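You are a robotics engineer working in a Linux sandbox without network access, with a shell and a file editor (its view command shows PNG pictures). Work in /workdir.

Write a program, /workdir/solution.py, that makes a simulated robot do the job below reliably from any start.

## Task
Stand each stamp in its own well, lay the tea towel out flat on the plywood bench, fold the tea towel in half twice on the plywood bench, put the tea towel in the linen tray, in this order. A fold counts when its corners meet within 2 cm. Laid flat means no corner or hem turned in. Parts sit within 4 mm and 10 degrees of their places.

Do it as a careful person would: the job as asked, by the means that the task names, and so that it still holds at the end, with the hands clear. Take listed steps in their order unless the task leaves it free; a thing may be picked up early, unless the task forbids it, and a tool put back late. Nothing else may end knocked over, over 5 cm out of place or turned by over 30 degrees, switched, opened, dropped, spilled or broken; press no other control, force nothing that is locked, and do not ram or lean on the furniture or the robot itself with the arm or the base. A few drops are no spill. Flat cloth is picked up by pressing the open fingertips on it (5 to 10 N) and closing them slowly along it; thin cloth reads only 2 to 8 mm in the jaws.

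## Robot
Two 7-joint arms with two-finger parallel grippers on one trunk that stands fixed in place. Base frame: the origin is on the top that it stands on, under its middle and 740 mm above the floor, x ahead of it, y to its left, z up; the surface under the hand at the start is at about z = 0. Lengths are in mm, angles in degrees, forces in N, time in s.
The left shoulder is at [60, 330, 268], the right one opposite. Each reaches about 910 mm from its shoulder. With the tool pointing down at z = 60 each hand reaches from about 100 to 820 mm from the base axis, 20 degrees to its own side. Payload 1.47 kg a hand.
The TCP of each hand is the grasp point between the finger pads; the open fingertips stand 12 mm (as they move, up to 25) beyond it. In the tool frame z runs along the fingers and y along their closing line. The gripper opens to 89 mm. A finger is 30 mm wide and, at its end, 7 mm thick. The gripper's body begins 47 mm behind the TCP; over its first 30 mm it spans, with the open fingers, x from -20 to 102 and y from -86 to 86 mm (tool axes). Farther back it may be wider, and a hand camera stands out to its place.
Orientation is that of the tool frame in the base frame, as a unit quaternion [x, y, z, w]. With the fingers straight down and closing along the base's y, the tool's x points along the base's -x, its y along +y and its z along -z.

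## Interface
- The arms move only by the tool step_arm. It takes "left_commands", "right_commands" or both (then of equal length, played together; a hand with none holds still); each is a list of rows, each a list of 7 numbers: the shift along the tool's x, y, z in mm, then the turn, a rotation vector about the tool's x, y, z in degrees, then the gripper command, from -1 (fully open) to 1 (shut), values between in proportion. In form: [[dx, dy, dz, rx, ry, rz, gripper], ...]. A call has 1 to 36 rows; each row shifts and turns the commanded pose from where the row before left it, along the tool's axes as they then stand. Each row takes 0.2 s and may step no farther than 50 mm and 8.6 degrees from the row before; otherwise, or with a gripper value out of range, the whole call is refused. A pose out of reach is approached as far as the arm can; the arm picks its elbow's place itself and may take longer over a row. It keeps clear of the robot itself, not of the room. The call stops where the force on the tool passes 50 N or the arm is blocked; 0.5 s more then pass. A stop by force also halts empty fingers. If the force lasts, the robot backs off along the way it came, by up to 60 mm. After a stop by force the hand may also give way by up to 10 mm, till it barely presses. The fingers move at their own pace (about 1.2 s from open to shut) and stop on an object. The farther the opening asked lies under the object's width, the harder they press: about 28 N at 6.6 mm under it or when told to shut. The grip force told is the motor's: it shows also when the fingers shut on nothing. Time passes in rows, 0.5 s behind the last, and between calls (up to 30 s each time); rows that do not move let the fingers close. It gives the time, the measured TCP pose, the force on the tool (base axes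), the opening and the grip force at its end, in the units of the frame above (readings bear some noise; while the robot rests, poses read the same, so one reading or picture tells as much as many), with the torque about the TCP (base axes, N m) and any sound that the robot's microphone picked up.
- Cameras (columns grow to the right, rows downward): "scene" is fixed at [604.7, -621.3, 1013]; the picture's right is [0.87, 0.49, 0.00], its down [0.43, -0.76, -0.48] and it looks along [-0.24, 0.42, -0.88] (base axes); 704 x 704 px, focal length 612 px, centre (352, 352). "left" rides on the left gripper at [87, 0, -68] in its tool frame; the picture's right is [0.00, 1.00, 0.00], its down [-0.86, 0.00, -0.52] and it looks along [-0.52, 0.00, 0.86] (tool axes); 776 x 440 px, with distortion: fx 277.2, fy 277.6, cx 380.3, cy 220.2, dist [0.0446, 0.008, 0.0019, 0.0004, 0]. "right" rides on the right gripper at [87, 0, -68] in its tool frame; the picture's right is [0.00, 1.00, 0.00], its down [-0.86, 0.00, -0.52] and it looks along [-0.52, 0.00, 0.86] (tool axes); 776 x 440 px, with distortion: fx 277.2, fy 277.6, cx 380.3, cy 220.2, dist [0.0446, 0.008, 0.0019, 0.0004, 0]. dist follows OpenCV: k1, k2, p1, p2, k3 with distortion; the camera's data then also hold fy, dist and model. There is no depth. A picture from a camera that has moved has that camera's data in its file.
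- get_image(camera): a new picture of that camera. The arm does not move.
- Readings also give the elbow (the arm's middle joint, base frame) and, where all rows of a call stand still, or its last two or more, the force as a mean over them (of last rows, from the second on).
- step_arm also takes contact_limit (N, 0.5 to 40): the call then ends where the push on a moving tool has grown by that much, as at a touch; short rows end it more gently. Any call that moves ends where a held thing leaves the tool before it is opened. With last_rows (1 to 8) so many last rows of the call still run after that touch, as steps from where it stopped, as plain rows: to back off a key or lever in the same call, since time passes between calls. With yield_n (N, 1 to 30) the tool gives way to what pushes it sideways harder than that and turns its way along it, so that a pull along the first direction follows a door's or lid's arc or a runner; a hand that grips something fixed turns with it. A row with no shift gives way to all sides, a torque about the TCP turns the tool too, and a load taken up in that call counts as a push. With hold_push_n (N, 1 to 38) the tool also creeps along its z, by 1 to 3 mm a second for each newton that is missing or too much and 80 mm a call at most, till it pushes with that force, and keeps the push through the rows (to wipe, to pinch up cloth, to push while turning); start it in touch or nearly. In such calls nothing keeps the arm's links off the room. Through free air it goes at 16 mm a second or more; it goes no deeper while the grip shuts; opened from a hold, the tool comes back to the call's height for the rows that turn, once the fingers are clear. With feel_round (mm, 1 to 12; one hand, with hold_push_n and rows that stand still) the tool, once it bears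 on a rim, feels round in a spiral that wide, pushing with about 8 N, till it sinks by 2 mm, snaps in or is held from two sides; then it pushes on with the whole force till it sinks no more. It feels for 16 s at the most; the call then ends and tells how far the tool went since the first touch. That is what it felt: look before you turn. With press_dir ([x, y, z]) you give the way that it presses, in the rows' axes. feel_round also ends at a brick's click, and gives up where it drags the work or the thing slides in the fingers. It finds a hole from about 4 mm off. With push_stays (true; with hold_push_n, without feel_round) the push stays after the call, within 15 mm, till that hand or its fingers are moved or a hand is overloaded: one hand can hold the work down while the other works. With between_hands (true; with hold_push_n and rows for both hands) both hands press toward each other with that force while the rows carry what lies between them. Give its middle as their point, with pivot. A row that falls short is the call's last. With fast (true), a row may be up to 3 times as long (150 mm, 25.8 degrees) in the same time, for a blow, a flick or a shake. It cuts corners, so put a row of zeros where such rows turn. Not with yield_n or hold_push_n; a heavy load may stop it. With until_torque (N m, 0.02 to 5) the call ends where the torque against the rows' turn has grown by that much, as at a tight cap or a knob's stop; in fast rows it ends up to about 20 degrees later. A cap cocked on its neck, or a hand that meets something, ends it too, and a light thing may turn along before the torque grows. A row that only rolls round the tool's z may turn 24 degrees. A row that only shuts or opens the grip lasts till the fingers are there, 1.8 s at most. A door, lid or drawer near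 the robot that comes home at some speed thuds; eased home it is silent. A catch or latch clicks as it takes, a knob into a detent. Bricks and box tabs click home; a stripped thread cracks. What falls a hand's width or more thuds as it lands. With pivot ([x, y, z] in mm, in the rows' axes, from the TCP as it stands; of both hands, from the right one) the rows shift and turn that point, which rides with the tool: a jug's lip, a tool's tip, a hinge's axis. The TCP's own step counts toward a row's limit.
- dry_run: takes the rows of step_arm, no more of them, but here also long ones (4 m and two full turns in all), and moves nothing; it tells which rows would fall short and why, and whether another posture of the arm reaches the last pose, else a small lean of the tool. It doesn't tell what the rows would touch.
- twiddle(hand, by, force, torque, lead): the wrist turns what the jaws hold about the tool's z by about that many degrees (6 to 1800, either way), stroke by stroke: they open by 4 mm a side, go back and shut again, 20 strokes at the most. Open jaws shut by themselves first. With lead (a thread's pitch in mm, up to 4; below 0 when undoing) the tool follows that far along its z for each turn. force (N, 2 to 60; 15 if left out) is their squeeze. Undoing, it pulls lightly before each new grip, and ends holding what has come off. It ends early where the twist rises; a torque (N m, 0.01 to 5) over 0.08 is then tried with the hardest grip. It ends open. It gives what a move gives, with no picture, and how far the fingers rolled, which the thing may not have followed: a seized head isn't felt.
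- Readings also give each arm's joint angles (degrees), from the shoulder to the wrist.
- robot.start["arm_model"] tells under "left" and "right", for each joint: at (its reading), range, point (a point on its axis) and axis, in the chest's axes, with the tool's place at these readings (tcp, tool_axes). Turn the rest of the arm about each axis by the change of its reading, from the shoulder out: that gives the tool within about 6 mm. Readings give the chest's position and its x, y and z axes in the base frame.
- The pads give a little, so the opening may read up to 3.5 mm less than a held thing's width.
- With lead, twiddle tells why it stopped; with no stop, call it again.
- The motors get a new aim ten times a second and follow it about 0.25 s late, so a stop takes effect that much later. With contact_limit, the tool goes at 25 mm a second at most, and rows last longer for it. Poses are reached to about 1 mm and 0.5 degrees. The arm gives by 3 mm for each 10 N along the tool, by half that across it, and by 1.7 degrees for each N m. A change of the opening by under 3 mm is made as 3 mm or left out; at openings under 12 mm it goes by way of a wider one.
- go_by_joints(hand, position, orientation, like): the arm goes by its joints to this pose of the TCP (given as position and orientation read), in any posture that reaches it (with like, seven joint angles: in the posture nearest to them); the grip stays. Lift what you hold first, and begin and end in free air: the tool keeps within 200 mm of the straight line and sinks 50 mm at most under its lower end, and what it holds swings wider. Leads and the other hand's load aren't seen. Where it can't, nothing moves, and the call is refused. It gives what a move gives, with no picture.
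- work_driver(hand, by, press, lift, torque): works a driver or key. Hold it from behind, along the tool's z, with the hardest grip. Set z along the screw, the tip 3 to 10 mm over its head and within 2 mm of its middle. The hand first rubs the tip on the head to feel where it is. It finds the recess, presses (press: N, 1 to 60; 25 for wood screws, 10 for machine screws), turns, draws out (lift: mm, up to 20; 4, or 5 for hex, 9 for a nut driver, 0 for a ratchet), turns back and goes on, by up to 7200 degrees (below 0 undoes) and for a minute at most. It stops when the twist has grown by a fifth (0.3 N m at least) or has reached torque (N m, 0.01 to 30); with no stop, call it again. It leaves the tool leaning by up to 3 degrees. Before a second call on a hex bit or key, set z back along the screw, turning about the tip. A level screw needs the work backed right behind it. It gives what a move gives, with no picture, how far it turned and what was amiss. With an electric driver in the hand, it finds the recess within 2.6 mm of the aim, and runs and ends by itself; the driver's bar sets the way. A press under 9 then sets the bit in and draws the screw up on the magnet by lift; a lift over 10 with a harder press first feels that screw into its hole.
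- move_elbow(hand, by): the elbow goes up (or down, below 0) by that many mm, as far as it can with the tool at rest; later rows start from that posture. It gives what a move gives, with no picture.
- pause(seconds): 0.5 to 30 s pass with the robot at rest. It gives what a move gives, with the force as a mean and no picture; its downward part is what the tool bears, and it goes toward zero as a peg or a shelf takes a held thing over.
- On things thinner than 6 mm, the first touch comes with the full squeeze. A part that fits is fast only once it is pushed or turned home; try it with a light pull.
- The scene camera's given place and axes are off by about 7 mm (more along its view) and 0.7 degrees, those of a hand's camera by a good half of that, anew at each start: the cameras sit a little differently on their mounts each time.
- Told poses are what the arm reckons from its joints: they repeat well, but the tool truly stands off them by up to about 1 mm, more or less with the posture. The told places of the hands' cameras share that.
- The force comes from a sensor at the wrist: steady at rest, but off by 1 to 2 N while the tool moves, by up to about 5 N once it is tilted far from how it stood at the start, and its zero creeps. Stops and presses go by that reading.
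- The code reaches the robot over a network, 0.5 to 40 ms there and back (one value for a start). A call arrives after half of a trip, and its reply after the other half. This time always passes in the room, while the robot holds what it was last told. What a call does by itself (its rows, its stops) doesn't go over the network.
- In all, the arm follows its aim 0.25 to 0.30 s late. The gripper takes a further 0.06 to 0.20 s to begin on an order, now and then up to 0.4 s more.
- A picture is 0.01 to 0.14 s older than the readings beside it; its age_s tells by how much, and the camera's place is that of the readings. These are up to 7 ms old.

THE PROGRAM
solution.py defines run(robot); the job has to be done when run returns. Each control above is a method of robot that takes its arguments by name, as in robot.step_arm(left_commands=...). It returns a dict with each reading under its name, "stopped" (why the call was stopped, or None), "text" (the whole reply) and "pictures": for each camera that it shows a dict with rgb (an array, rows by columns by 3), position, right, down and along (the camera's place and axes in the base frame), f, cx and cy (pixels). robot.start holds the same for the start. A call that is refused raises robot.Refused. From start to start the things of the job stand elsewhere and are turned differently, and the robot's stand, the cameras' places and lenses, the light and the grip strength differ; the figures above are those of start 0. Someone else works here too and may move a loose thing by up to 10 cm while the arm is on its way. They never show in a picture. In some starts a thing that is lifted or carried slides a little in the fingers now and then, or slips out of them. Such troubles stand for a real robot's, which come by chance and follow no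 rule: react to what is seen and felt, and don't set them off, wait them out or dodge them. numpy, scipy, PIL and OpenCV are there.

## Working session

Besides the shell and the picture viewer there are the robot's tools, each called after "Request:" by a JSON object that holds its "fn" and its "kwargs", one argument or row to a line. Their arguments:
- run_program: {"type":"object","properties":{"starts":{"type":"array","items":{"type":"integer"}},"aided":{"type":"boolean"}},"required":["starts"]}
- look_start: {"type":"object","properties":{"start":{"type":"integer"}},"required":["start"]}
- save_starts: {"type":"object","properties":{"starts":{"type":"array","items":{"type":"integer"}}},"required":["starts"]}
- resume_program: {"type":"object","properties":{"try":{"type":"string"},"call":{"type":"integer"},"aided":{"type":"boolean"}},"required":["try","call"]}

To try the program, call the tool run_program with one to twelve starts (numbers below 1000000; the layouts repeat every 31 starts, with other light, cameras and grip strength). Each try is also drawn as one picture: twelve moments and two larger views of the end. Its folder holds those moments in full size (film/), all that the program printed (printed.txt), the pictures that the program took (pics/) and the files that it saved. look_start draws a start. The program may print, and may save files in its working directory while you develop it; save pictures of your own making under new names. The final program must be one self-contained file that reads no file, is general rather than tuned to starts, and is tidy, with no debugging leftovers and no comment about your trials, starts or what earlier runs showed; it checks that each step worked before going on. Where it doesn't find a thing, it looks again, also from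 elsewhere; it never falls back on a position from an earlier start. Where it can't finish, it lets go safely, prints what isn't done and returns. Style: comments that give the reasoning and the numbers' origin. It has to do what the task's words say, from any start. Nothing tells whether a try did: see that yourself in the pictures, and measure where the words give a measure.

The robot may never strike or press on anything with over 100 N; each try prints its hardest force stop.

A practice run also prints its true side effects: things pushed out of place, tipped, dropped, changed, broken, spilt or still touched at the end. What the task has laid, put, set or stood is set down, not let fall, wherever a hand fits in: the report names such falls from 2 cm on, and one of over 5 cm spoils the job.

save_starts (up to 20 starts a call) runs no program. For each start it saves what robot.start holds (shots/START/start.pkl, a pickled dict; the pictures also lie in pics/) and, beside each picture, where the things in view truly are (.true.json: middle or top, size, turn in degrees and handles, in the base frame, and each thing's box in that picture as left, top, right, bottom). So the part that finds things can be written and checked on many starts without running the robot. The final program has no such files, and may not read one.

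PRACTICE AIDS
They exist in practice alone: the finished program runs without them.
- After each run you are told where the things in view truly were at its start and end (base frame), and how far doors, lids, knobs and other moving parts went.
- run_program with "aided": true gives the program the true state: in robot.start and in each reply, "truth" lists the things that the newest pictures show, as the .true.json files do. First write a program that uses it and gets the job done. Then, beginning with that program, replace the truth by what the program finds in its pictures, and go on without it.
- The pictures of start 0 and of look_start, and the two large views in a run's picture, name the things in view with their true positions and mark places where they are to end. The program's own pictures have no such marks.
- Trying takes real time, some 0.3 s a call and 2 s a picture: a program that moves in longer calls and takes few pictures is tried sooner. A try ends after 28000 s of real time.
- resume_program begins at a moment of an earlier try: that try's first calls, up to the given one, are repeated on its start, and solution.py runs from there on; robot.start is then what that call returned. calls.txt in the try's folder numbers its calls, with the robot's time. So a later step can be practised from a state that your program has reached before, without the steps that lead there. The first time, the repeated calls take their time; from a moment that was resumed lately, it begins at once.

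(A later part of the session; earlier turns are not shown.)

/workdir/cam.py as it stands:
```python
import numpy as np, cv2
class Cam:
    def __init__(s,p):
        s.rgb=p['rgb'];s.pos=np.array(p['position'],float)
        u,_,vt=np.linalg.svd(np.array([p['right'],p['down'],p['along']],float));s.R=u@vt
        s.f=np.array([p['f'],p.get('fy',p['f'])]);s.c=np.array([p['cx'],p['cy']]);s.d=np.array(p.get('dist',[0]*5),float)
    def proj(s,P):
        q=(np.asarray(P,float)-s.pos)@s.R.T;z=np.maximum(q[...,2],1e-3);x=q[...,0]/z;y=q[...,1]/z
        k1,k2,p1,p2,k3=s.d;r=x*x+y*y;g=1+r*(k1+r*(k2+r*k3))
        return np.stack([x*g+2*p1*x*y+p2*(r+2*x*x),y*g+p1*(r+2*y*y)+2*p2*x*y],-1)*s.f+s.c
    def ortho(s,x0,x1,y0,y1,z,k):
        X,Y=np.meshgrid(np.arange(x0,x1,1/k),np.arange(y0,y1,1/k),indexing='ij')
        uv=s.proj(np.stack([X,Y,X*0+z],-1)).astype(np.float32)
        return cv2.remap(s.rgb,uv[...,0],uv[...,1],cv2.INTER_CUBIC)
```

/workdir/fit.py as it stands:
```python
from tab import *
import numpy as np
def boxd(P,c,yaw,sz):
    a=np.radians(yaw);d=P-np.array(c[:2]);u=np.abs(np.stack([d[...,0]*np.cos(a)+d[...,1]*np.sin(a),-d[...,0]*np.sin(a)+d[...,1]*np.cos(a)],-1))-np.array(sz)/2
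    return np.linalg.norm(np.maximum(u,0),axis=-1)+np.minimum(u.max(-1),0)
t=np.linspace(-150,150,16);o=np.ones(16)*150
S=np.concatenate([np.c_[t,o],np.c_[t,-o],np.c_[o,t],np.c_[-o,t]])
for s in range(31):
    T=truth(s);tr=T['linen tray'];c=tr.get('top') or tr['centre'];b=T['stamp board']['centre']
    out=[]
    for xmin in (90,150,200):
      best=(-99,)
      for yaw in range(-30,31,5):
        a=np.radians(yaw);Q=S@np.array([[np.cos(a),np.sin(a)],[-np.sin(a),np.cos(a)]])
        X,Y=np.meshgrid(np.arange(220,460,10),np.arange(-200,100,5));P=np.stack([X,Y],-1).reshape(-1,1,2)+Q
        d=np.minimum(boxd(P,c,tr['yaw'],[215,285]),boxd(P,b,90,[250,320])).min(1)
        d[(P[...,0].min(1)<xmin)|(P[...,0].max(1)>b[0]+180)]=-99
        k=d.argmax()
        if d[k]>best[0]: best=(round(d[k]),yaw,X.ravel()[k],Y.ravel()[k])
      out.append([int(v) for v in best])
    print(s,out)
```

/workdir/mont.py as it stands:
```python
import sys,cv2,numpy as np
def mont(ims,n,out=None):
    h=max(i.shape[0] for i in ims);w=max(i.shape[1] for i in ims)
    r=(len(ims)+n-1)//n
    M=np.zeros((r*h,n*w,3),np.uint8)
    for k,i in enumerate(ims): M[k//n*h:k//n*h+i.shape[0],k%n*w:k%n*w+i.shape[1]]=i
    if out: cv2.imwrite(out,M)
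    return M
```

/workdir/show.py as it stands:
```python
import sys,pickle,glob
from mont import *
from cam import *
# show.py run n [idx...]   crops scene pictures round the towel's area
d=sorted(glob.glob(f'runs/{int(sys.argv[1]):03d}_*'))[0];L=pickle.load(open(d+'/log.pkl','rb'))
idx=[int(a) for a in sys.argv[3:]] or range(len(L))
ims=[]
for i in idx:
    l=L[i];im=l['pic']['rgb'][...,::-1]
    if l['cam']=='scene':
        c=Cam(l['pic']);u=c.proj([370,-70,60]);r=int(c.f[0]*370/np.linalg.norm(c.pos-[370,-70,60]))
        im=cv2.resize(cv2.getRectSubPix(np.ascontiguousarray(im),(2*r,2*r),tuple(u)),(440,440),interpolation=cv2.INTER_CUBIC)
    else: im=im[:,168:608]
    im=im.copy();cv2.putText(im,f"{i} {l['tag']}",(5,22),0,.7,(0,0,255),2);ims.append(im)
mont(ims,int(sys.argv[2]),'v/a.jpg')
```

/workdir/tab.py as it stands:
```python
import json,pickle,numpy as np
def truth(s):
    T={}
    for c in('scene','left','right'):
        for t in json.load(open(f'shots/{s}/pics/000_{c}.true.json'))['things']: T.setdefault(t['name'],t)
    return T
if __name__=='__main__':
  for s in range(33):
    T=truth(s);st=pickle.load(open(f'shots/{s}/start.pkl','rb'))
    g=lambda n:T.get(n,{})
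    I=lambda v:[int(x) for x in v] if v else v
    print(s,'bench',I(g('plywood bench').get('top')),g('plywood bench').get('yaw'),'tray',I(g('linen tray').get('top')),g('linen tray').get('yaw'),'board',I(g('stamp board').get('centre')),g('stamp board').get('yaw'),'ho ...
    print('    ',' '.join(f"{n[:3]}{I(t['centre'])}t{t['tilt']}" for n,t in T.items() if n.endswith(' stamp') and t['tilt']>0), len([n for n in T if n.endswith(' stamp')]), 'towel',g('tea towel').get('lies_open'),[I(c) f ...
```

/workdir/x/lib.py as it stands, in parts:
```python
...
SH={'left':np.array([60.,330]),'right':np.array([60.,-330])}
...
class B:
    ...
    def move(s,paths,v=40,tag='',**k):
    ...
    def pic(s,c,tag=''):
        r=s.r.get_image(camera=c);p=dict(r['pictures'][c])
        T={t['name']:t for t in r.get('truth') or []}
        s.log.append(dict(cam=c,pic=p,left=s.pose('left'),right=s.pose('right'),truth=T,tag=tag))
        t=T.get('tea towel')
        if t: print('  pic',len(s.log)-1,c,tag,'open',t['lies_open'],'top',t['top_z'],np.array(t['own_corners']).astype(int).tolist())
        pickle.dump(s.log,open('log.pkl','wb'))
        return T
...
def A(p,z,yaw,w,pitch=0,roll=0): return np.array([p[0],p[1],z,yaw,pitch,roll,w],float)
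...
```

Request:
{"fn": "run_program", "kwargs": {
  "starts": [16,11],
  "aided": true
}}

```text
start 16: the program ran to its end; ended at 59 s after 31 calls; force stops 1, the hardest at 50 N; side effects: none; picture: runs/006_start16/film.png
truly, at the start (base frame, mm): round stamp middle [499.0, 248.0, 35.0], turned 170.0 degrees; square stamp middle [487.0, 167.0, 35.0], turned -49.0 degrees; triangle stamp middle [543.0, 445.0, 26.0], turned -36.0 degrees; hexagon stamp middle [585.0, 133.0, 35.0], turned 12.0 degrees; oblong stamp middle [565.0, 283.0, 35.0], turned -105.0 degrees; oval stamp middle [528.0, 108.0, 26.0], turned 132.0 degrees; diamond stamp middle [581.0, 225.0, 35.0], turned 90.0 degrees; pentagon stamp middle [503.0, 295.0, 35.0], turned 175.0 degrees; tea towel middle [391.0, -99.0, 12.0], its own corners [[552.0, -70.0, 1.0], [483.0, 11.0, 35.0], [230.0, -67.0, 1.0], [286.0, -173.0, 1.0]], 41% lying open; plywood bench top [236.0, -90.0, 0.0], turned 90.0 degrees; linen tray top [458.0, -445.0, 4.0], turned 104.0 degrees; stamp holder middle [386.0, 255.0, 18.0], turned 90.0 degrees; stamp board middle [456.0, 255.0, 5.0], turned 90.0 degrees
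truly, at the end (base frame, mm): round stamp middle [499.0, 248.0, 35.0], turned 170.0 degrees; square stamp middle [487.0, 167.0, 35.0], turned -49.0 degrees; triangle stamp middle [543.0, 445.0, 26.0], turned -36.0 degrees; hexagon stamp middle [585.0, 133.0, 35.0], turned 12.0 degrees; oblong stamp middle [565.0, 283.0, 35.0], turned -105.0 degrees; oval stamp middle [528.0, 108.0, 26.0], turned 132.0 degrees; diamond stamp middle [581.0, 225.0, 35.0], turned 90.0 degrees; pentagon stamp middle [503.0, 295.0, 35.0], turned 175.0 degrees; tea towel middle [374.0, 9.0, 10.0], its own corners [[212.0, 77.0, 3.0], [360.0, 128.0, 1.0], [276.0, -170.0, 1.0], [471.0, 81.0, 9.0]], 39% lying open; plywood bench top [236.0, -90.0, 0.0], turned 90.0 degrees; linen tray top [458.0, -445.0, 4.0], turned 104.0 degrees; stamp holder middle [386.0, 255.0, 18.0], turned 90.0 degrees; stamp board middle [456.0, 255.0, 5.0], turned 90.0 degrees
25.8 31.1  l[216.4, 47.5, 35.7, -270.0] w2.4 F[0.1, -0.2, -0.2] r[216.6, -217.6, 36.3, -90.2] w2.7 F[0.2, -0.3, 1.5]
  pic 4 scene laid open 0.7 top 34.0 [[440, 182, 30], [216, 55, 24], [202, -251, 1], [484, -83, 1]]
open t 28.2 9.3  l[209.0, 47.4, 37.8, -269.8] w44.7 F[0.3, -0.1, -0.2] r[209.3, -217.8, 37.2, -90.2] w44.7 F[0.0, -0.2, 0.1]
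away t 30.7 4.5  l[330.9, 299.2, 250.3, -269.8] w44.7 F[-0.2, 0.0, -0.2] r[329.6, -300.4, 250.5, -89.7] w44.7 F[0.1, 0.0, -0.1]
  pic 5 scene c1 open 0.71 top 35.0 [[438, 183, 31], [198, 54, 8], [193, -247, 1], [484, -83, 1]]
 t 33.0 2.6  l[417.0, 161.4, 169.9, -260.7] w37.5 F[-0.3, 0.0, -0.3] r[458.1, -68.7, 170.2, -80.2] w34.8 F[0.0, -0.2, 0.1]
down t 34.5 3.9 stopped in row 4 (left hand): the force on the tool passed its limit at 50 N (the readings are from after the stop); the commanded pose is now the measured one l[420.6, 159.8, 53.3, -260.3] w33.6 F[1.4, 0.0, 4.6] r[457.2, -71.5, 48.2, -80.3] w34.8 F[0.9, -0.5, -0.3]
press t 35.7 4.1  l[420.8, 159.8, 53.1, -260.3] w33.6 F[0.2, 0.2, 7.2] r[457.7, -69.9, 41.2, -80.2] w34.8 F[0.1, -0.2, -0.1]
close t 41.2 24.1  l[420.3, 159.6, 53.3, -260.2] w2.7 F[0.4, 0.1, 7.1] r[458.3, -69.1, 25.2, -80.2] w0.0 F[-0.9, -1.4, 8.5]
  pic 6 left  open 0.71 top 40.0 [[429, 181, 27], [175, 49, 1], [194, -247, 1], [484, -83, 1]]
  pic 7 right  open 0.71 top 40.0 [[429, 181, 27], [175, 49, 1], [194, -247, 1], [484, -83, 1]]
lift t 44.3 12.8  l[469.9, 31.4, 341.1, -270.2] w2.7 F[0.0, -0.1, -0.5] r[469.4, -203.4, 341.3, -90.2] w0.0 F[0.4, -0.4, 0.0]
stretch t 46.3 6.5  l[469.2, 64.7, 345.0, -270.0] w2.7 F[0.1, -0.3, -0.4] r[470.6, -234.8, 345.2, -90.2] w0.0 F[-0.1, -0.2, 0.2]
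  pic 8 scene hang open 0.34 top 332.0 [[479, 83, 309], [349, 117, 1], [256, -180, 1], [458, 73, 68]]
lay t 51.3 22.8  l[215.5, 60.4, 35.3, -270.0] w2.7 F[0.4, -0.2, 0.2] r[216.0, -233.9, 35.0, -89.7] w0.0 F[0.3, 0.0, 0.2]
  pic 9 scene laid open 0.38 top 38.0 [[228, 79, 2], [360, 128, 1], [276, -170, 1], [470, 81, 9]]
open t 54.0 9.4  l[209.6, 61.5, 38.5, -269.8] w44.4 F[0.1, -0.1, -0.5] r[209.2, -231.9, 37.1, -90.1] w44.7 F[0.1, -0.1, -0.1]
away t 56.3 4.7  l[330.1, 298.9, 249.8, -270.2] w44.4 F[0.1, 0.3, 0.0] r[332.0, -299.6, 250.5, -90.0] w44.7 F[0.0, -0.3, 0.0]
  pic 10 scene c2 open 0.39 top 38.0 [[212, 77, 3], [360, 128, 1], [276, -170, 1], [471, 81, 9]]
 t 59.1 3.3  r[399.4, -84.1, 278.7, 0.3] w88.8 F[0.2, -0.1, -0.1]
  pic 11 right  open 0.39 top 38.0 [[212, 77, 3], [360, 128, 1], [276, -170, 1], [471, 81, 9]]

start 11: the program ran to its end; ended at 57 s after 31 calls; force stops 0; side effects: none; picture: runs/006_start11/film.png
truly, at the start (base frame, mm): round stamp middle [581.0, 345.0, 35.0], turned 90.0 degrees; square stamp middle [533.0, 181.0, 35.0], turned 90.0 degrees; triangle stamp middle [576.0, 285.0, 35.0], turned 90.0 degrees; hexagon stamp middle [523.0, 62.0, 13.0], turned -25.0 degrees; oblong stamp middle [511.0, 290.0, 35.0], turned 90.0 degrees; oval stamp middle [588.0, 155.0, 35.0], turned 30.0 degrees; diamond stamp middle [581.0, 225.0, 35.0], turned 90.0 degrees; pentagon stamp middle [513.0, 442.0, 11.0], turned -25.0 degrees; tea towel middle [377.0, -127.0, 12.0], its own corners [[526.0, -124.0, 1.0], [493.0, -38.0, 27.0], [228.0, -66.0, 1.0], [258.0, -176.0, 1.0]], 41% lying open; plywood bench top [236.0, -90.0, 0.0], turned 90.0 degrees; linen tray top [411.0, -422.0, 4.0], turned 102.0 degrees; stamp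 holder middle [386.0, 255.0, 18.0], turned 90.0 degrees; stamp board middle [456.0, 255.0, 5.0], turned 90.0 degrees
truly, at the end (base frame, mm): round stamp middle [575.0, 339.0, 35.0], turned 89.0 degrees; square stamp middle [523.0, 176.0, 35.0], turned 89.0 degrees; triangle stamp middle [568.0, 279.0, 35.0], turned 89.0 degrees; hexagon stamp middle [523.0, 62.0, 13.0], turned -25.0 degrees; oblong stamp middle [503.0, 285.0, 35.0], turned 89.0 degrees; oval stamp middle [577.0, 149.0, 35.0], turned 29.0 degrees; diamond stamp middle [572.0, 219.0, 35.0], turned 89.0 degrees; pentagon stamp middle [513.0, 442.0, 11.0], turned -25.0 degrees; tea towel middle [295.0, -47.0, 6.0], its own corners [[449.0, 126.0, 3.0], [178.0, 54.0, 17.0], [167.0, -240.0, 1.0], [520.0, -92.0, 1.0]], 68% lying open; plywood bench top [236.0, -90.0, 0.0], turned 90.0 degrees; linen tray top [411.0, -422.0, 4.0], turned 102.0 degrees; stamp holder middle [378.0, 253.0, 18.0], turned 89.0 degrees; stamp board middle [448.0, 252.0, 5.0], turned 89.0 degrees; linen tray middle [411.0, -422.0, 13.0], turned 102.0 degrees
.8, 37.4, -90.2] w45.0 F[-0.5, 0.0, -0.1]
away t 27.8 4.0 stopped in row 8 (left hand): the arm was blocked (forearm on something outside); the commanded pose is now the measured one l[271.5, 192.5, 183.0, -90.0] w45.6 F[0.0, -0.1, 0.3] r[273.0, -268.4, 185.4, -89.9] w45.0 F[-1.4, 0.2, -0.3]
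  pic 5 scene c1 open 0.68 top 33.0 [[460, 129, 3], [206, 61, 22], [174, -236, 1], [503, -99, 1]]
 t 32.6 8.5  l[446.3, 115.0, 170.3, -256.6] w36.3 F[9.6, 10.2, -0.6] r[472.9, -87.3, 169.0, -77.5] w36.0 F[-9.8, -10.0, 0.3]
down t 34.0 2.6  l[449.8, 112.3, 32.2, -257.8] w37.5 F[16.3, 14.1, 6.1] r[469.9, -87.1, 29.4, -77.9] w36.0 F[-15.5, -12.1, 4.1]
press t 35.2 5.5  l[450.9, 112.3, 31.5, -258.0] w38.1 F[17.3, 13.3, 7.9] r[469.4, -86.9, 27.3, -78.0] w36.0 F[-14.8, -10.8, 4.3]
close t 36.6 5.8  l[451.5, 111.0, 33.1, -258.3] w0.0 F[19.1, 10.5, 6.6] r[469.5, -86.7, 27.2, -78.0] w0.0 F[-14.6, -10.8, 4.8]
  pic 6 left  open 0.68 top 33.0 [[460, 125, 5], [206, 61, 22], [173, -236, 1], [506, -97, 1]]
  pic 7 right  open 0.68 top 33.0 [[460, 125, 5], [206, 61, 22], [173, -236, 1], [506, -97, 1]]
lift t 39.5 6.1  l[467.4, 24.4, 341.6, -264.3] w0.0 F[38.6, 15.9, 4.3] r[469.4, -170.6, 346.9, -85.2] w0.0 F[-38.7, -16.5, -4.4]
stretch t 40.5 2.4 stopped in row 2 (right hand): the force on the tool changed by as much as was asked (hand on the other arm); the commanded pose now lies on the row's line, as far along as the tool got l[465.9, 24.0, 341.6, -263.8] w0.0 F[-0.3, -0.9, -0.2] r[468.7, -170.7, 347.7, -84.0] w0.0 F[-0.3, -0.2, 0.4]
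  pic 8 scene hang open 0.68 top 33.0 [[460, 125, 5], [206, 61, 22], [173, -236, 1], [506, -97, 1]]
lay t 45.6 8.0  l[226.5, 15.5, 34.4, -269.4] w0.0 F[8.5, 0.8, 1.8] r[205.3, -175.5, 37.9, -89.4] w0.0 F[-8.8, -0.9, -1.6]
  pic 9 scene laid open 0.69 top 29.0 [[460, 125, 5], [199, 58, 27], [172, -237, 1], [505, -97, 1]]
open t 50.9 20.2  l[214.6, 11.5, 36.4, -267.2] w45.3 F[19.5, 4.3, 0.3] r[202.6, -178.4, 37.6, -87.4] w45.3 F[-20.1, -4.2, -0.3]
away t 53.6 7.1 stopped in row 7 (left hand): the arm was blocked (forearm on something outside); the commanded pose is now the measured one l[241.0, 98.0, 159.7, -274.4] w45.3 F[-0.2, -0.2, 0.0] r[258.7, -227.4, 157.9, -93.5] w45.3 F[-0.3, -0.3, -0.1]
  pic 10 scene c2 open 0.68 top 31.0 [[449, 126, 3], [178, 54, 17], [167, -240, 1], [520, -92, 1]]
 t 56.7 4.7  r[400.0, -84.5, 279.8, 0.2] w88.7 F[-0.5, 0.0, -0.1]
  pic 11 right  open 0.68 top 31.0 [[449, 126, 3], [178, 54, 17], [167, -240, 1], [520, -92, 1]]
```

```bash
cd /workdir; ls runs; python3 show.py 6 4
```

```text
003_start0
004_start16
005_start16
006_start11
006_start16
```

View /workdir/v/a.jpg

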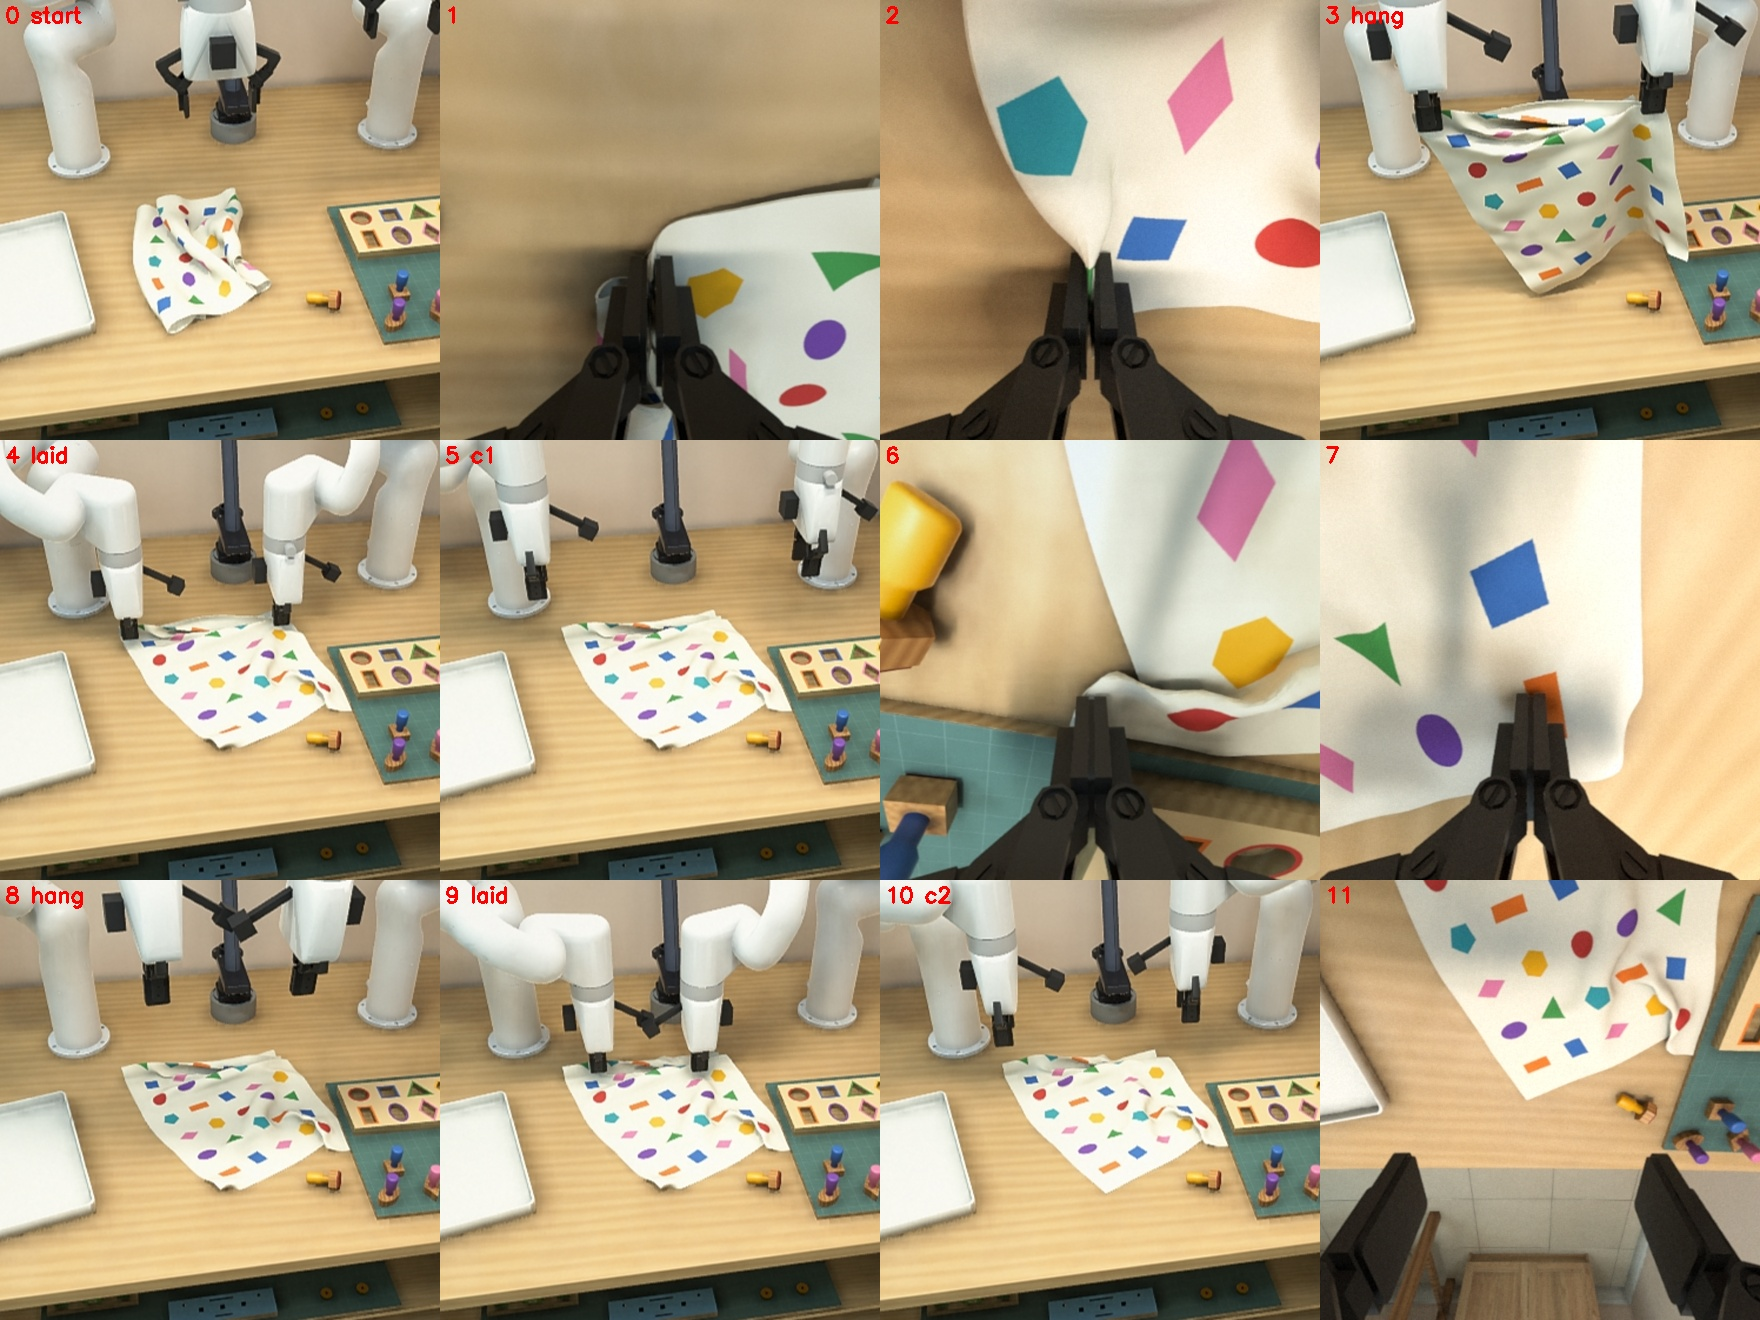

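```bash
cd /workdir; head -12 runs/006_start11/printed.txt | cut -c1-250; ls runs/006_start11/film; python3 -c "
import pickle,glob
from mont import *
from cam import *
L=pickle.load(open('runs/006_start11/log.pkl','rb'))
o=Cam(L[11]['pic']).ortho(200,550,-220,160,1,2)[...,::-1].copy()
f=sorted(glob.glob('runs/006_start11/film/*'))
mont([o,cv2.imread('runs/006_start11/pics/'+sorted(p for p in __import__('os').listdir('runs/006_start11/pics') if p.endswith('scene.png'))[4])],2,'v/a.jpg')
"
```

```text
  pic 0 scene start open 0.41 top 47.0 [[526, -124, 1], [493, -38, 27], [228, -66, 1], [258, -176, 1]]
 t 5.8 6.5  l[478.4, -43.0, 168.5, -180.7] w40.0 F[-0.1, 0.0, -0.1] r[243.3, -41.6, 169.8, -180.5] w38.8 F[-0.2, -0.3, 0.0]
down t 7.2 3.8  l[477.7, -43.0, 29.9, -180.2] w40.0 F[0.1, -0.2, 0.0] r[243.7, -41.1, 29.1, -180.3] w38.8 F[-0.1, -0.2, -0.1]
press t 8.4 3.8  l[478.2, -44.4, 27.0, -180.2] w40.3 F[-1.0, 0.9, 6.8] r[243.8, -39.7, 26.1, -180.5] w39.1 F[-2.0, -1.0, 8.7]
close t 10.8 10.4  l[479.4, -44.3, 28.2, -180.3] w3.1 F[-0.6, 0.4, 7.6] r[244.4, -39.1, 26.8, -180.5] w2.8 F[-0.6, 0.0, 7.5]
  pic 1 left  open 0.43 top 48.0 [[527, -124, 1], [484, -43, 17], [228, -50, 0], [258, -176, 1]]
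  pic 2 right  open 0.43 top 48.0 [[527, -124, 1], [484, -43, 17], [228, -50, 0], [258, -176, 1]]
lift t 14.7 21.7  l[468.8, 31.4, 340.5, -89.9] w3.1 F[-0.1, -0.2, -0.2] r[470.4, -203.9, 341.5, -90.3] w2.8 F[-0.4, 0.1, -0.1]
stretch t 17.0 11.8 stopped in row 7 (left hand): the force on the tool changed by as much as was asked; the commanded pose now lies on the row's line, as far along as the tool got l[469.6, 61.1, 344.8, -90.0] w3.1 F[0.2, -2.5, 0.0] r[469.8, -230.2, 
  pic 3 scene hang open 0.13 top 346.0 [[519, 126, 80], [469, 65, 334], [457, -244, 309], [475, -98, 1]]
lay t 23.5 37.2  l[215.3, 59.5, 36.9, -90.2] w3.1 F[0.5, -0.8, 0.4] r[213.7, -229.5, 37.4, -90.0] w2.5 F[-0.4, 1.1, 0.4]
  pic 4 scene laid open 0.65 top 39.0 [[460, 129, 2], [215, 63, 26], [202, -243, 1], [503, -99, 1]]
00_0s.png
01_0s.png
02_11s.png
03_17s.png
04_23s.png
05_24s.png
06_34s.png
07_39s.png
08_46s.png
09_46s.png
10_54s.png
11_57s.png
```

View /workdir/v/a.jpg

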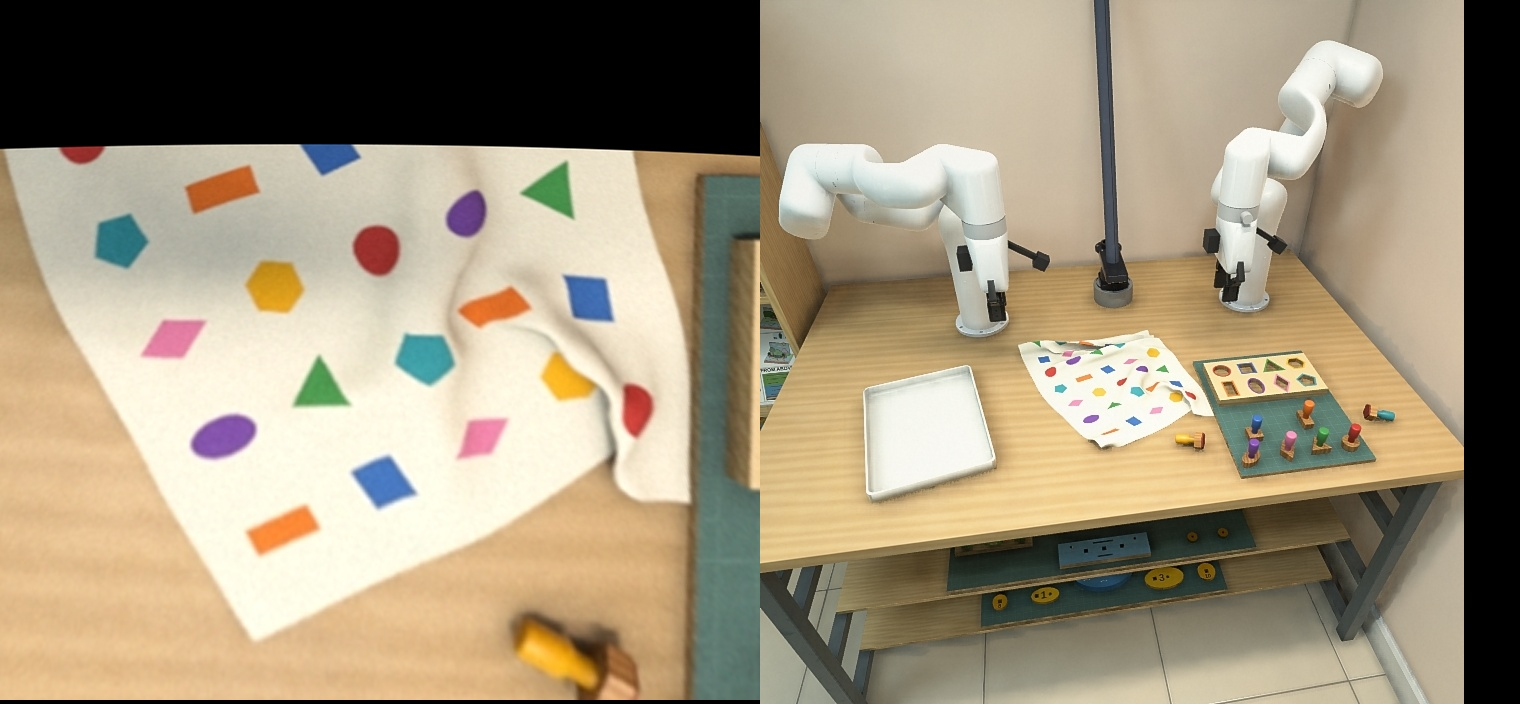

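```bash
cd /workdir; python3 - <<'E'
s=open('fit.py').read()
s=s.replace("np.c_[t,o],np.c_[t,-o],np.c_[o,t],np.c_[-o,t]","np.c_[t*1.4,o],np.c_[t*1.4,-o],np.c_[o*1.4,t],np.c_[-o*1.4,t]").replace("(90,150,200)","(70,110)").replace("b[0]+180","b[0]+190").replace("range(-30,31,5)","range(-30,31,2)").replace("460,10","460,5")
open('fit.py','w').write(s)
E
python3 fit.py | paste - - -
cat > x/e.py <<'E'
def run(robot):
    b=B(robot);W=b.wp
    def J(t):
        print('   ',t,*[(h[0],b.last[h+'_joint angles'],b.last[h+'_elbow']) for h in SH])
    J('start')
    for yl,yr in((-90,-270),(-270,-90),(-180,-180)):
      for x,z in((480,100),(480,440),(300,250),(150,100)):
        b.move({'left':[A([x,90],z,yl,40)],'right':[A([x,-210],z,yr,40)]},v=48);J((yl,yr))
      for h in SH:
        b.last=robot.move_elbow(hand=h,by=200);J('elbow '+str(b.last['time'])+str(b.last['stopped']))
      b.pic('scene')
    print(b.last['text'])
E
cat x/lib.py x/e.py > solution.py
```

```text
0 [[77, 2, 305, -55], [76, 0, 340, -50]]	1 [[73, 0, 280, 5], [66, 4, 330, 0]]	2 [[39, 0, 325, -10], [39, 0, 325, -10]]
3 [[57, -2, 310, -130], [57, -4, 365, -135]]	4 [[40, -2, 315, -60], [40, 0, 420, -60]]	5 [[80, 0, 295, -50], [80, 0, 325, -50]]
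6 [[39, 0, 320, -60], [39, 0, 320, -60]]	7 [[80, 4, 290, -165], [79, 0, 320, -150]]	8 [[27, -4, 425, -55], [27, -4, 425, -55]]
9 [[31, 4, 290, -65], [30, 0, 320, -50]]	10 [[40, 0, 295, -110], [40, 0, 325, -110]]	11 [[60, 0, 280, -80], [59, 0, 360, -80]]
12 [[48, 0, 295, -70], [47, 0, 325, -70]]	13 [[45, 0, 280, -65], [41, 4, 330, -75]]	14 [[42, 2, 290, -20], [41, 4, 330, -25]]
15 [[80, 0, 280, -100], [76, 4, 335, -110]]	16 [[75, 0, 280, -95], [70, 0, 320, -90]]	17 [[75, -2, 290, -145], [75, 0, 320, -145]]
18 [[85, 0, 295, -10], [85, 0, 320, -10]]	19 [[64, 0, 375, -35], [64, 0, 375, -35]]	20 [[8, -2, 375, -30], [8, -2, 375, -30]]
21 [[52, -4, 340, -75], [52, -4, 340, -75]]	22 [[87, -4, 420, -15], [87, -4, 420, -15]]	23 [[65, 0, 280, -135], [65, 0, 320, -135]]
24 [[70, 0, 290, -90], [70, 0, 430, -90]]	25 [[10, 0, 280, -80], [10, 0, 335, -80]]	26 [[95, 0, 280, -65], [95, 0, 320, -65]]
27 [[51, -2, 420, 25], [51, -2, 420, 25]]	28 [[10, 0, 340, -30], [10, 0, 340, -30]]	29 [[32, 2, 295, -10], [31, 0, 385, -5]]
30 [[87, 0, 280, -60], [84, 0, 320, -55]]		
```

Request:
{"fn": "run_program", "kwargs": {
  "starts": [11]
}}

```text
start 11: the program ran to its end; ended at 39 s after 21 calls; force stops 0; side effects: none; picture: runs/007_start11/film.png
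truly, at the start (base frame, mm): round stamp middle [581.0, 345.0, 35.0], turned 90.0 degrees; square stamp middle [533.0, 181.0, 35.0], turned 90.0 degrees; triangle stamp middle [576.0, 285.0, 35.0], turned 90.0 degrees; hexagon stamp middle [523.0, 62.0, 13.0], turned -25.0 degrees; oblong stamp middle [511.0, 290.0, 35.0], turned 90.0 degrees; oval stamp middle [588.0, 155.0, 35.0], turned 30.0 degrees; diamond stamp middle [581.0, 225.0, 35.0], turned 90.0 degrees; pentagon stamp middle [513.0, 442.0, 11.0], turned -25.0 degrees; tea towel middle [377.0, -127.0, 12.0], its own corners [[526.0, -124.0, 1.0], [493.0, -38.0, 27.0], [228.0, -66.0, 1.0], [258.0, -176.0, 1.0]], 41% lying open; plywood bench top [236.0, -90.0, 0.0], turned 90.0 degrees; linen tray top [411.0, -422.0, 4.0], turned 102.0 degrees; stamp holder middle [386.0, 255.0, 18.0], turned 90.0 degrees; stamp board middle [456.0, 255.0, 5.0], turned 90.0 degrees
truly, at the end (base frame, mm): round stamp middle [581.0, 345.0, 35.0], turned 90.0 degrees; square stamp middle [533.0, 181.0, 35.0], turned 90.0 degrees; triangle stamp middle [576.0, 285.0, 35.0], turned 90.0 degrees; hexagon stamp middle [523.0, 62.0, 13.0], turned -25.0 degrees; oblong stamp middle [511.0, 290.0, 35.0], turned 90.0 degrees; oval stamp middle [588.0, 155.0, 35.0], turned 30.0 degrees; diamond stamp middle [581.0, 225.0, 35.0], turned 90.0 degrees; pentagon stamp middle [513.0, 442.0, 11.0], turned -25.0 degrees; tea towel middle [377.0, -127.0, 12.0], its own corners [[526.0, -124.0, 1.0], [493.0, -38.0, 27.0], [228.0, -66.0, 1.0], [258.0, -176.0, 1.0]], 41% lying open; plywood bench top [236.0, -90.0, 0.0], turned 90.0 degrees; linen tray top [411.0, -422.0, 4.0], turned 102.0 degrees; stamp holder middle [386.0,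 255.0, 18.0], turned 90.0 degrees; linen tray middle [411.0, -422.0, 13.0], turned 102.0 degrees; stamp board middle [456.0, 255.0, 5.0], turned 90.0 degrees
.9, -56.1, 102.6, 7.3], [137.0, -615.1, 229.0])
    elbow 29.1None ('l', [65.9, -32.0, 4.3, 168.8, 3.2, 43.2, -23.1], [11.0, 430.1, 543.9]) ('r', [95.5, -101.9, -55.3, 181.1, -55.3, 101.1, 6.4], [131.0, -616.9, 236.9])
 t 32.0 3.2  l[479.8, 90.7, 98.6, -179.7] w40.0 F[0.0, -0.4, -0.4] r[480.4, -211.3, 98.5, -180.1] w39.7 F[-0.7, 0.0, -0.1]
    (-180, -180) ('l', [38.3, 13.2, -9.0, 123.5, 3.5, 43.9, 27.4], [156.9, 263.9, 540.9]) ('r', [117.2, -75.8, -83.4, 127.1, -74.5, 87.0, 64.8], [235.9, -557.2, 346.0])
 t 34.1 2.0  l[477.5, 89.2, 439.5, -180.1] w40.0 F[0.1, -0.3, -0.2] r[478.8, -212.2, 440.7, -180.3] w39.7 F[-0.5, -0.1, 0.0]
    (-180, -180) ('l', [38.6, 5.5, -9.3, 75.4, 0.5, 99.1, 29.3], [127.0, 287.1, 554.9]) ('r', [128.4, -49.9, -58.6, 82.5, -48.0, 118.1, 54.1], [223.1, -464.2, 477.9])
 t 35.9 1.7  l[300.2, 89.6, 250.6, -180.1] w40.0 F[0.3, -0.3, -0.3] r[299.1, -211.0, 249.8, -179.9] w39.7 F[-0.4, -0.2, -0.2]
    (-180, -180) ('l', [44.7, -26.4, 0.3, 138.4, 0.0, 67.9, 44.9], [1.1, 388.1, 554.0]) ('r', [103.7, -76.7, -45.9, 144.0, -45.8, 102.4, 78.0], [161.9, -590.1, 371.2])
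 t 37.6 2.2  l[149.5, 90.0, 100.4, -180.0] w40.0 F[0.0, 0.0, -0.1] r[149.9, -210.7, 100.4, -179.8] w39.7 F[-0.3, 0.0, 0.1]
    (-180, -180) ('l', [58.3, -32.5, 13.1, 168.6, 10.5, 43.7, 61.7], [-9.8, 421.3, 543.0]) ('r', [94.0, -100.5, -54.3, 181.2, -54.1, 99.8, 94.8], [122.8, -620.1, 245.0])
    elbow 38.5None ('l', [58.3, -32.5, 13.0, 168.6, 10.5, 43.7, 61.6], [-9.8, 421.3, 543.0]) ('r', [94.0, -100.3, -54.3, 181.1, -54.1, 99.8, 94.8], [123.0, -620.0, 246.0])
    elbow 39.4None ('l', [58.3, -32.5, 13.0, 168.6, 10.5, 43.7, 61.6], [-9.8, 421.3, 543.0]) ('r', [94.0, -100.3, -54.3, 181.1, -54.1, 99.8, 94.8], [123.0, -620.0, 246.0])
time: 39.4
left_position: [149.9, 89.7, 100.8]
left_orientation: [1.0, 0.0, -0.003, 0.001]
left_force: [0.4, -0.2, 0.1]
left_torque: [0.03, 0.05, 0.0]
left_gripper_width: 40.0
left_gripper_force: 0.1
left_joint angles: [58.3, -32.5, 13.0, 168.6, 10.5, 43.7, 61.6]
left_elbow: [-9.8, 421.3, 543.0]
right_position: [150.2, -210.8, 100.6]
right_orientation: [1.0, 0.002, -0.001, 0.001]
right_force: [-0.4, -0.1, 0.0]
right_torque: [0.01, -0.04, 0.0]
right_gripper_width: 39.7
right_gripper_force: 0.0
right_joint angles: [94.0, -100.3, -54.3, 181.1, -54.1, 99.8, 94.8]
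right_elbow: [123.0, -620.0, 246.0]
right hand out of reach, approached as far as the arm can: row 1
chest position: [0.0, -0.1, 268.0]
chest axes: [[1.0, 0.0, 0.0], [0.0, 1.0, 0.0], [0.0, 0.0, 1.0]]
```

```bash
cd /workdir; grep -v '^ t' runs/007_start11/printed.txt | head -15 | tr -d ',' | cut -c1-200
```

```text
    start ('l' [63.5 -38.1 -25.0 122.3 -15.2 93.0 -137.5] [15.9 468.1 527.9]) ('r' [41.9 -13.2 -3.7 119.8 -0.7 73.4 -141.4] [50.0 -343.1 564.9])
    (-90 -270) ('l' [37.9 12.9 -8.4 123.8 2.6 43.4 118.2] [155.9 265.0 541.7]) ('r' [15.8 5.1 0.2 134.1 -0.1 40.9 106.4] [135.9 -307.9 554.9])
    (-90 -270) ('l' [36.1 5.9 -7.2 74.7 0.8 99.3 119.0] [129.9 286.9 554.0]) ('r' [14.5 -4.3 1.3 86.5 0.1 97.8 105.7] [89.1 -321.0 564.0])
    (-90 -270) ('l' [43.8 -26.5 1.0 138.5 0.5 68.0 134.4] [-0.9 386.9 554.0]) ('r' [21.5 -42.0 3.9 148.7 2.8 73.3 113.6] [-86.8 -384.0 521.1])
    (-90 -270) ('l' [56.1 -32.7 15.5 168.4 12.3 44.3 150.3] [-16.1 417.9 542.0]) ('r' [84.8 -88.2 -44.9 181.0 -45.0 87.7 175.5] [70.9 -624.1 314.0])
    elbow 15.6None ('l' [56.1 -32.8 15.5 168.4 12.3 44.3 150.3] [-16.1 419.0 542.0]) ('r' [84.8 -88.1 -44.8 181.0 -44.9 87.7 175.5] [71.1 -624.0 315.0])
    elbow 16.4None ('l' [56.1 -32.8 15.5 168.4 12.3 44.3 150.3] [-16.0 417.9 542.1]) ('r' [84.8 -88.1 -44.9 181.0 -44.9 87.7 175.5] [71.1 -624.0 315.0])
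    (-270 -90) ('l' [49.6 13.7 -20.4 123.7 7.1 43.8 -65.3] [150.0 253.0 541.1]) ('r' [119.3 -90.1 -77.6 127.1 -82.6 99.5 -22.9] [248.1 -559.9 279.1])
    (-270 -90) ('l' [49.7 6.2 -22.1 74.9 2.5 99.4 -61.8] [126.9 281.9 553.9]) ('r' [136.6 -57.5 -53.3 80.4 -56.5 126.0 -31.0] [256.1 -456.9 451.9])
    (-270 -90) ('l' [56.1 -27.1 -9.8 138.7 -4.9 67.9 -41.1] [19.0 406.9 552.1]) ('r' [113.7 -86.0 -46.1 142.4 -50.8 111.9 -4.7] [211.0 -579.9 325.1])
    (-270 -90) ('l' [65.9 -32.0 4.4 168.9 3.2 43.2 -23.0] [11.0 429.0 544.0]) ('r' [96.6 -103.4 -56.1 181.0 -56.1 102.6 7.4] [137.0 -615.1 229.0])
    elbow 28.2None ('l' [65.9 -32.0 4.3 168.8 3.2 43.2 -23.1] [11.0 430.1 543.9]) ('r' [96.6 -103.4 -56.1 180.9 -56.1 102.6 7.3] [137.0 -615.1 229.0])
    elbow 29.1None ('l' [65.9 -32.0 4.3 168.8 3.2 43.2 -23.1] [11.0 430.1 543.9]) ('r' [95.5 -101.9 -55.3 181.1 -55.3 101.1 6.4] [131.0 -616.9 236.9])
    (-180 -180) ('l' [38.3 13.2 -9.0 123.5 3.5 43.9 27.4] [156.9 263.9 540.9]) ('r' [117.2 -75.8 -83.4 127.1 -74.5 87.0 64.8] [235.9 -557.2 346.0])
    (-180 -180) ('l' [38.6 5.5 -9.3 75.4 0.5 99.1 29.3] [127.0 287.1 554.9]) ('r' [128.4 -49.9 -58.6 82.5 -48.0 118.1 54.1] [223.1 -464.2 477.9])
```

```bash
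cd /workdir; cat > x/e.py <<'E'
def run(robot):
    b=B(robot);W=b.wp
    b.move({'left':[A([400,280],280,-180,89,10)],'right':[A([340,-400],330,-180,89)]},v=48)
    T=b.pic('left','over')
    T={**{t['name']:t for t in robot.start['truth']},**T}
    c=np.array(T['stamp holder']['centre'][:2])
    def view(p,z,yaw,back,tag,w=89,pitch=0):
        a=np.radians(yaw);q=np.array(p[:2])-back*np.array([np.cos(a),np.sin(a)])
        b.move({'left':[A(q,z,yaw,w,pitch)]*2},v=48);b.pic('left',tag);print('   ',b.last['left_joint angles'],b.last['left_elbow'])
    for y in (-270,-180,-90,-45): view(c,150,y,0,'cal')
    view(c+[160,0],200,-90,20,'st');view(c+[160,0],200,-180,20,'st')
    S=[t for n,t in T.items() if n.endswith(' stamp')]
    S.sort(key=lambda t:(-t['tilt'],t['centre'][2]))
    for t in S[:4]:
        for y in (-130,-230): view(t['centre'],105,y,-20,t['name'],40)
    view([350,-50],390,-90,-60,'towel',89,16)
    view([380,-200],350,-90,60,'tray',89,0)
    b.pic('scene')
E
cat x/lib.py x/e.py > solution.py; sed -i 's/^        print(tag,.t.,/        if s.last["stopped"]: print(tag,"t",/; s/if t: print(/if 0: print(/; s/;print(.   .,b.last.*$//' solution.py
```

```text
(no output)
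```

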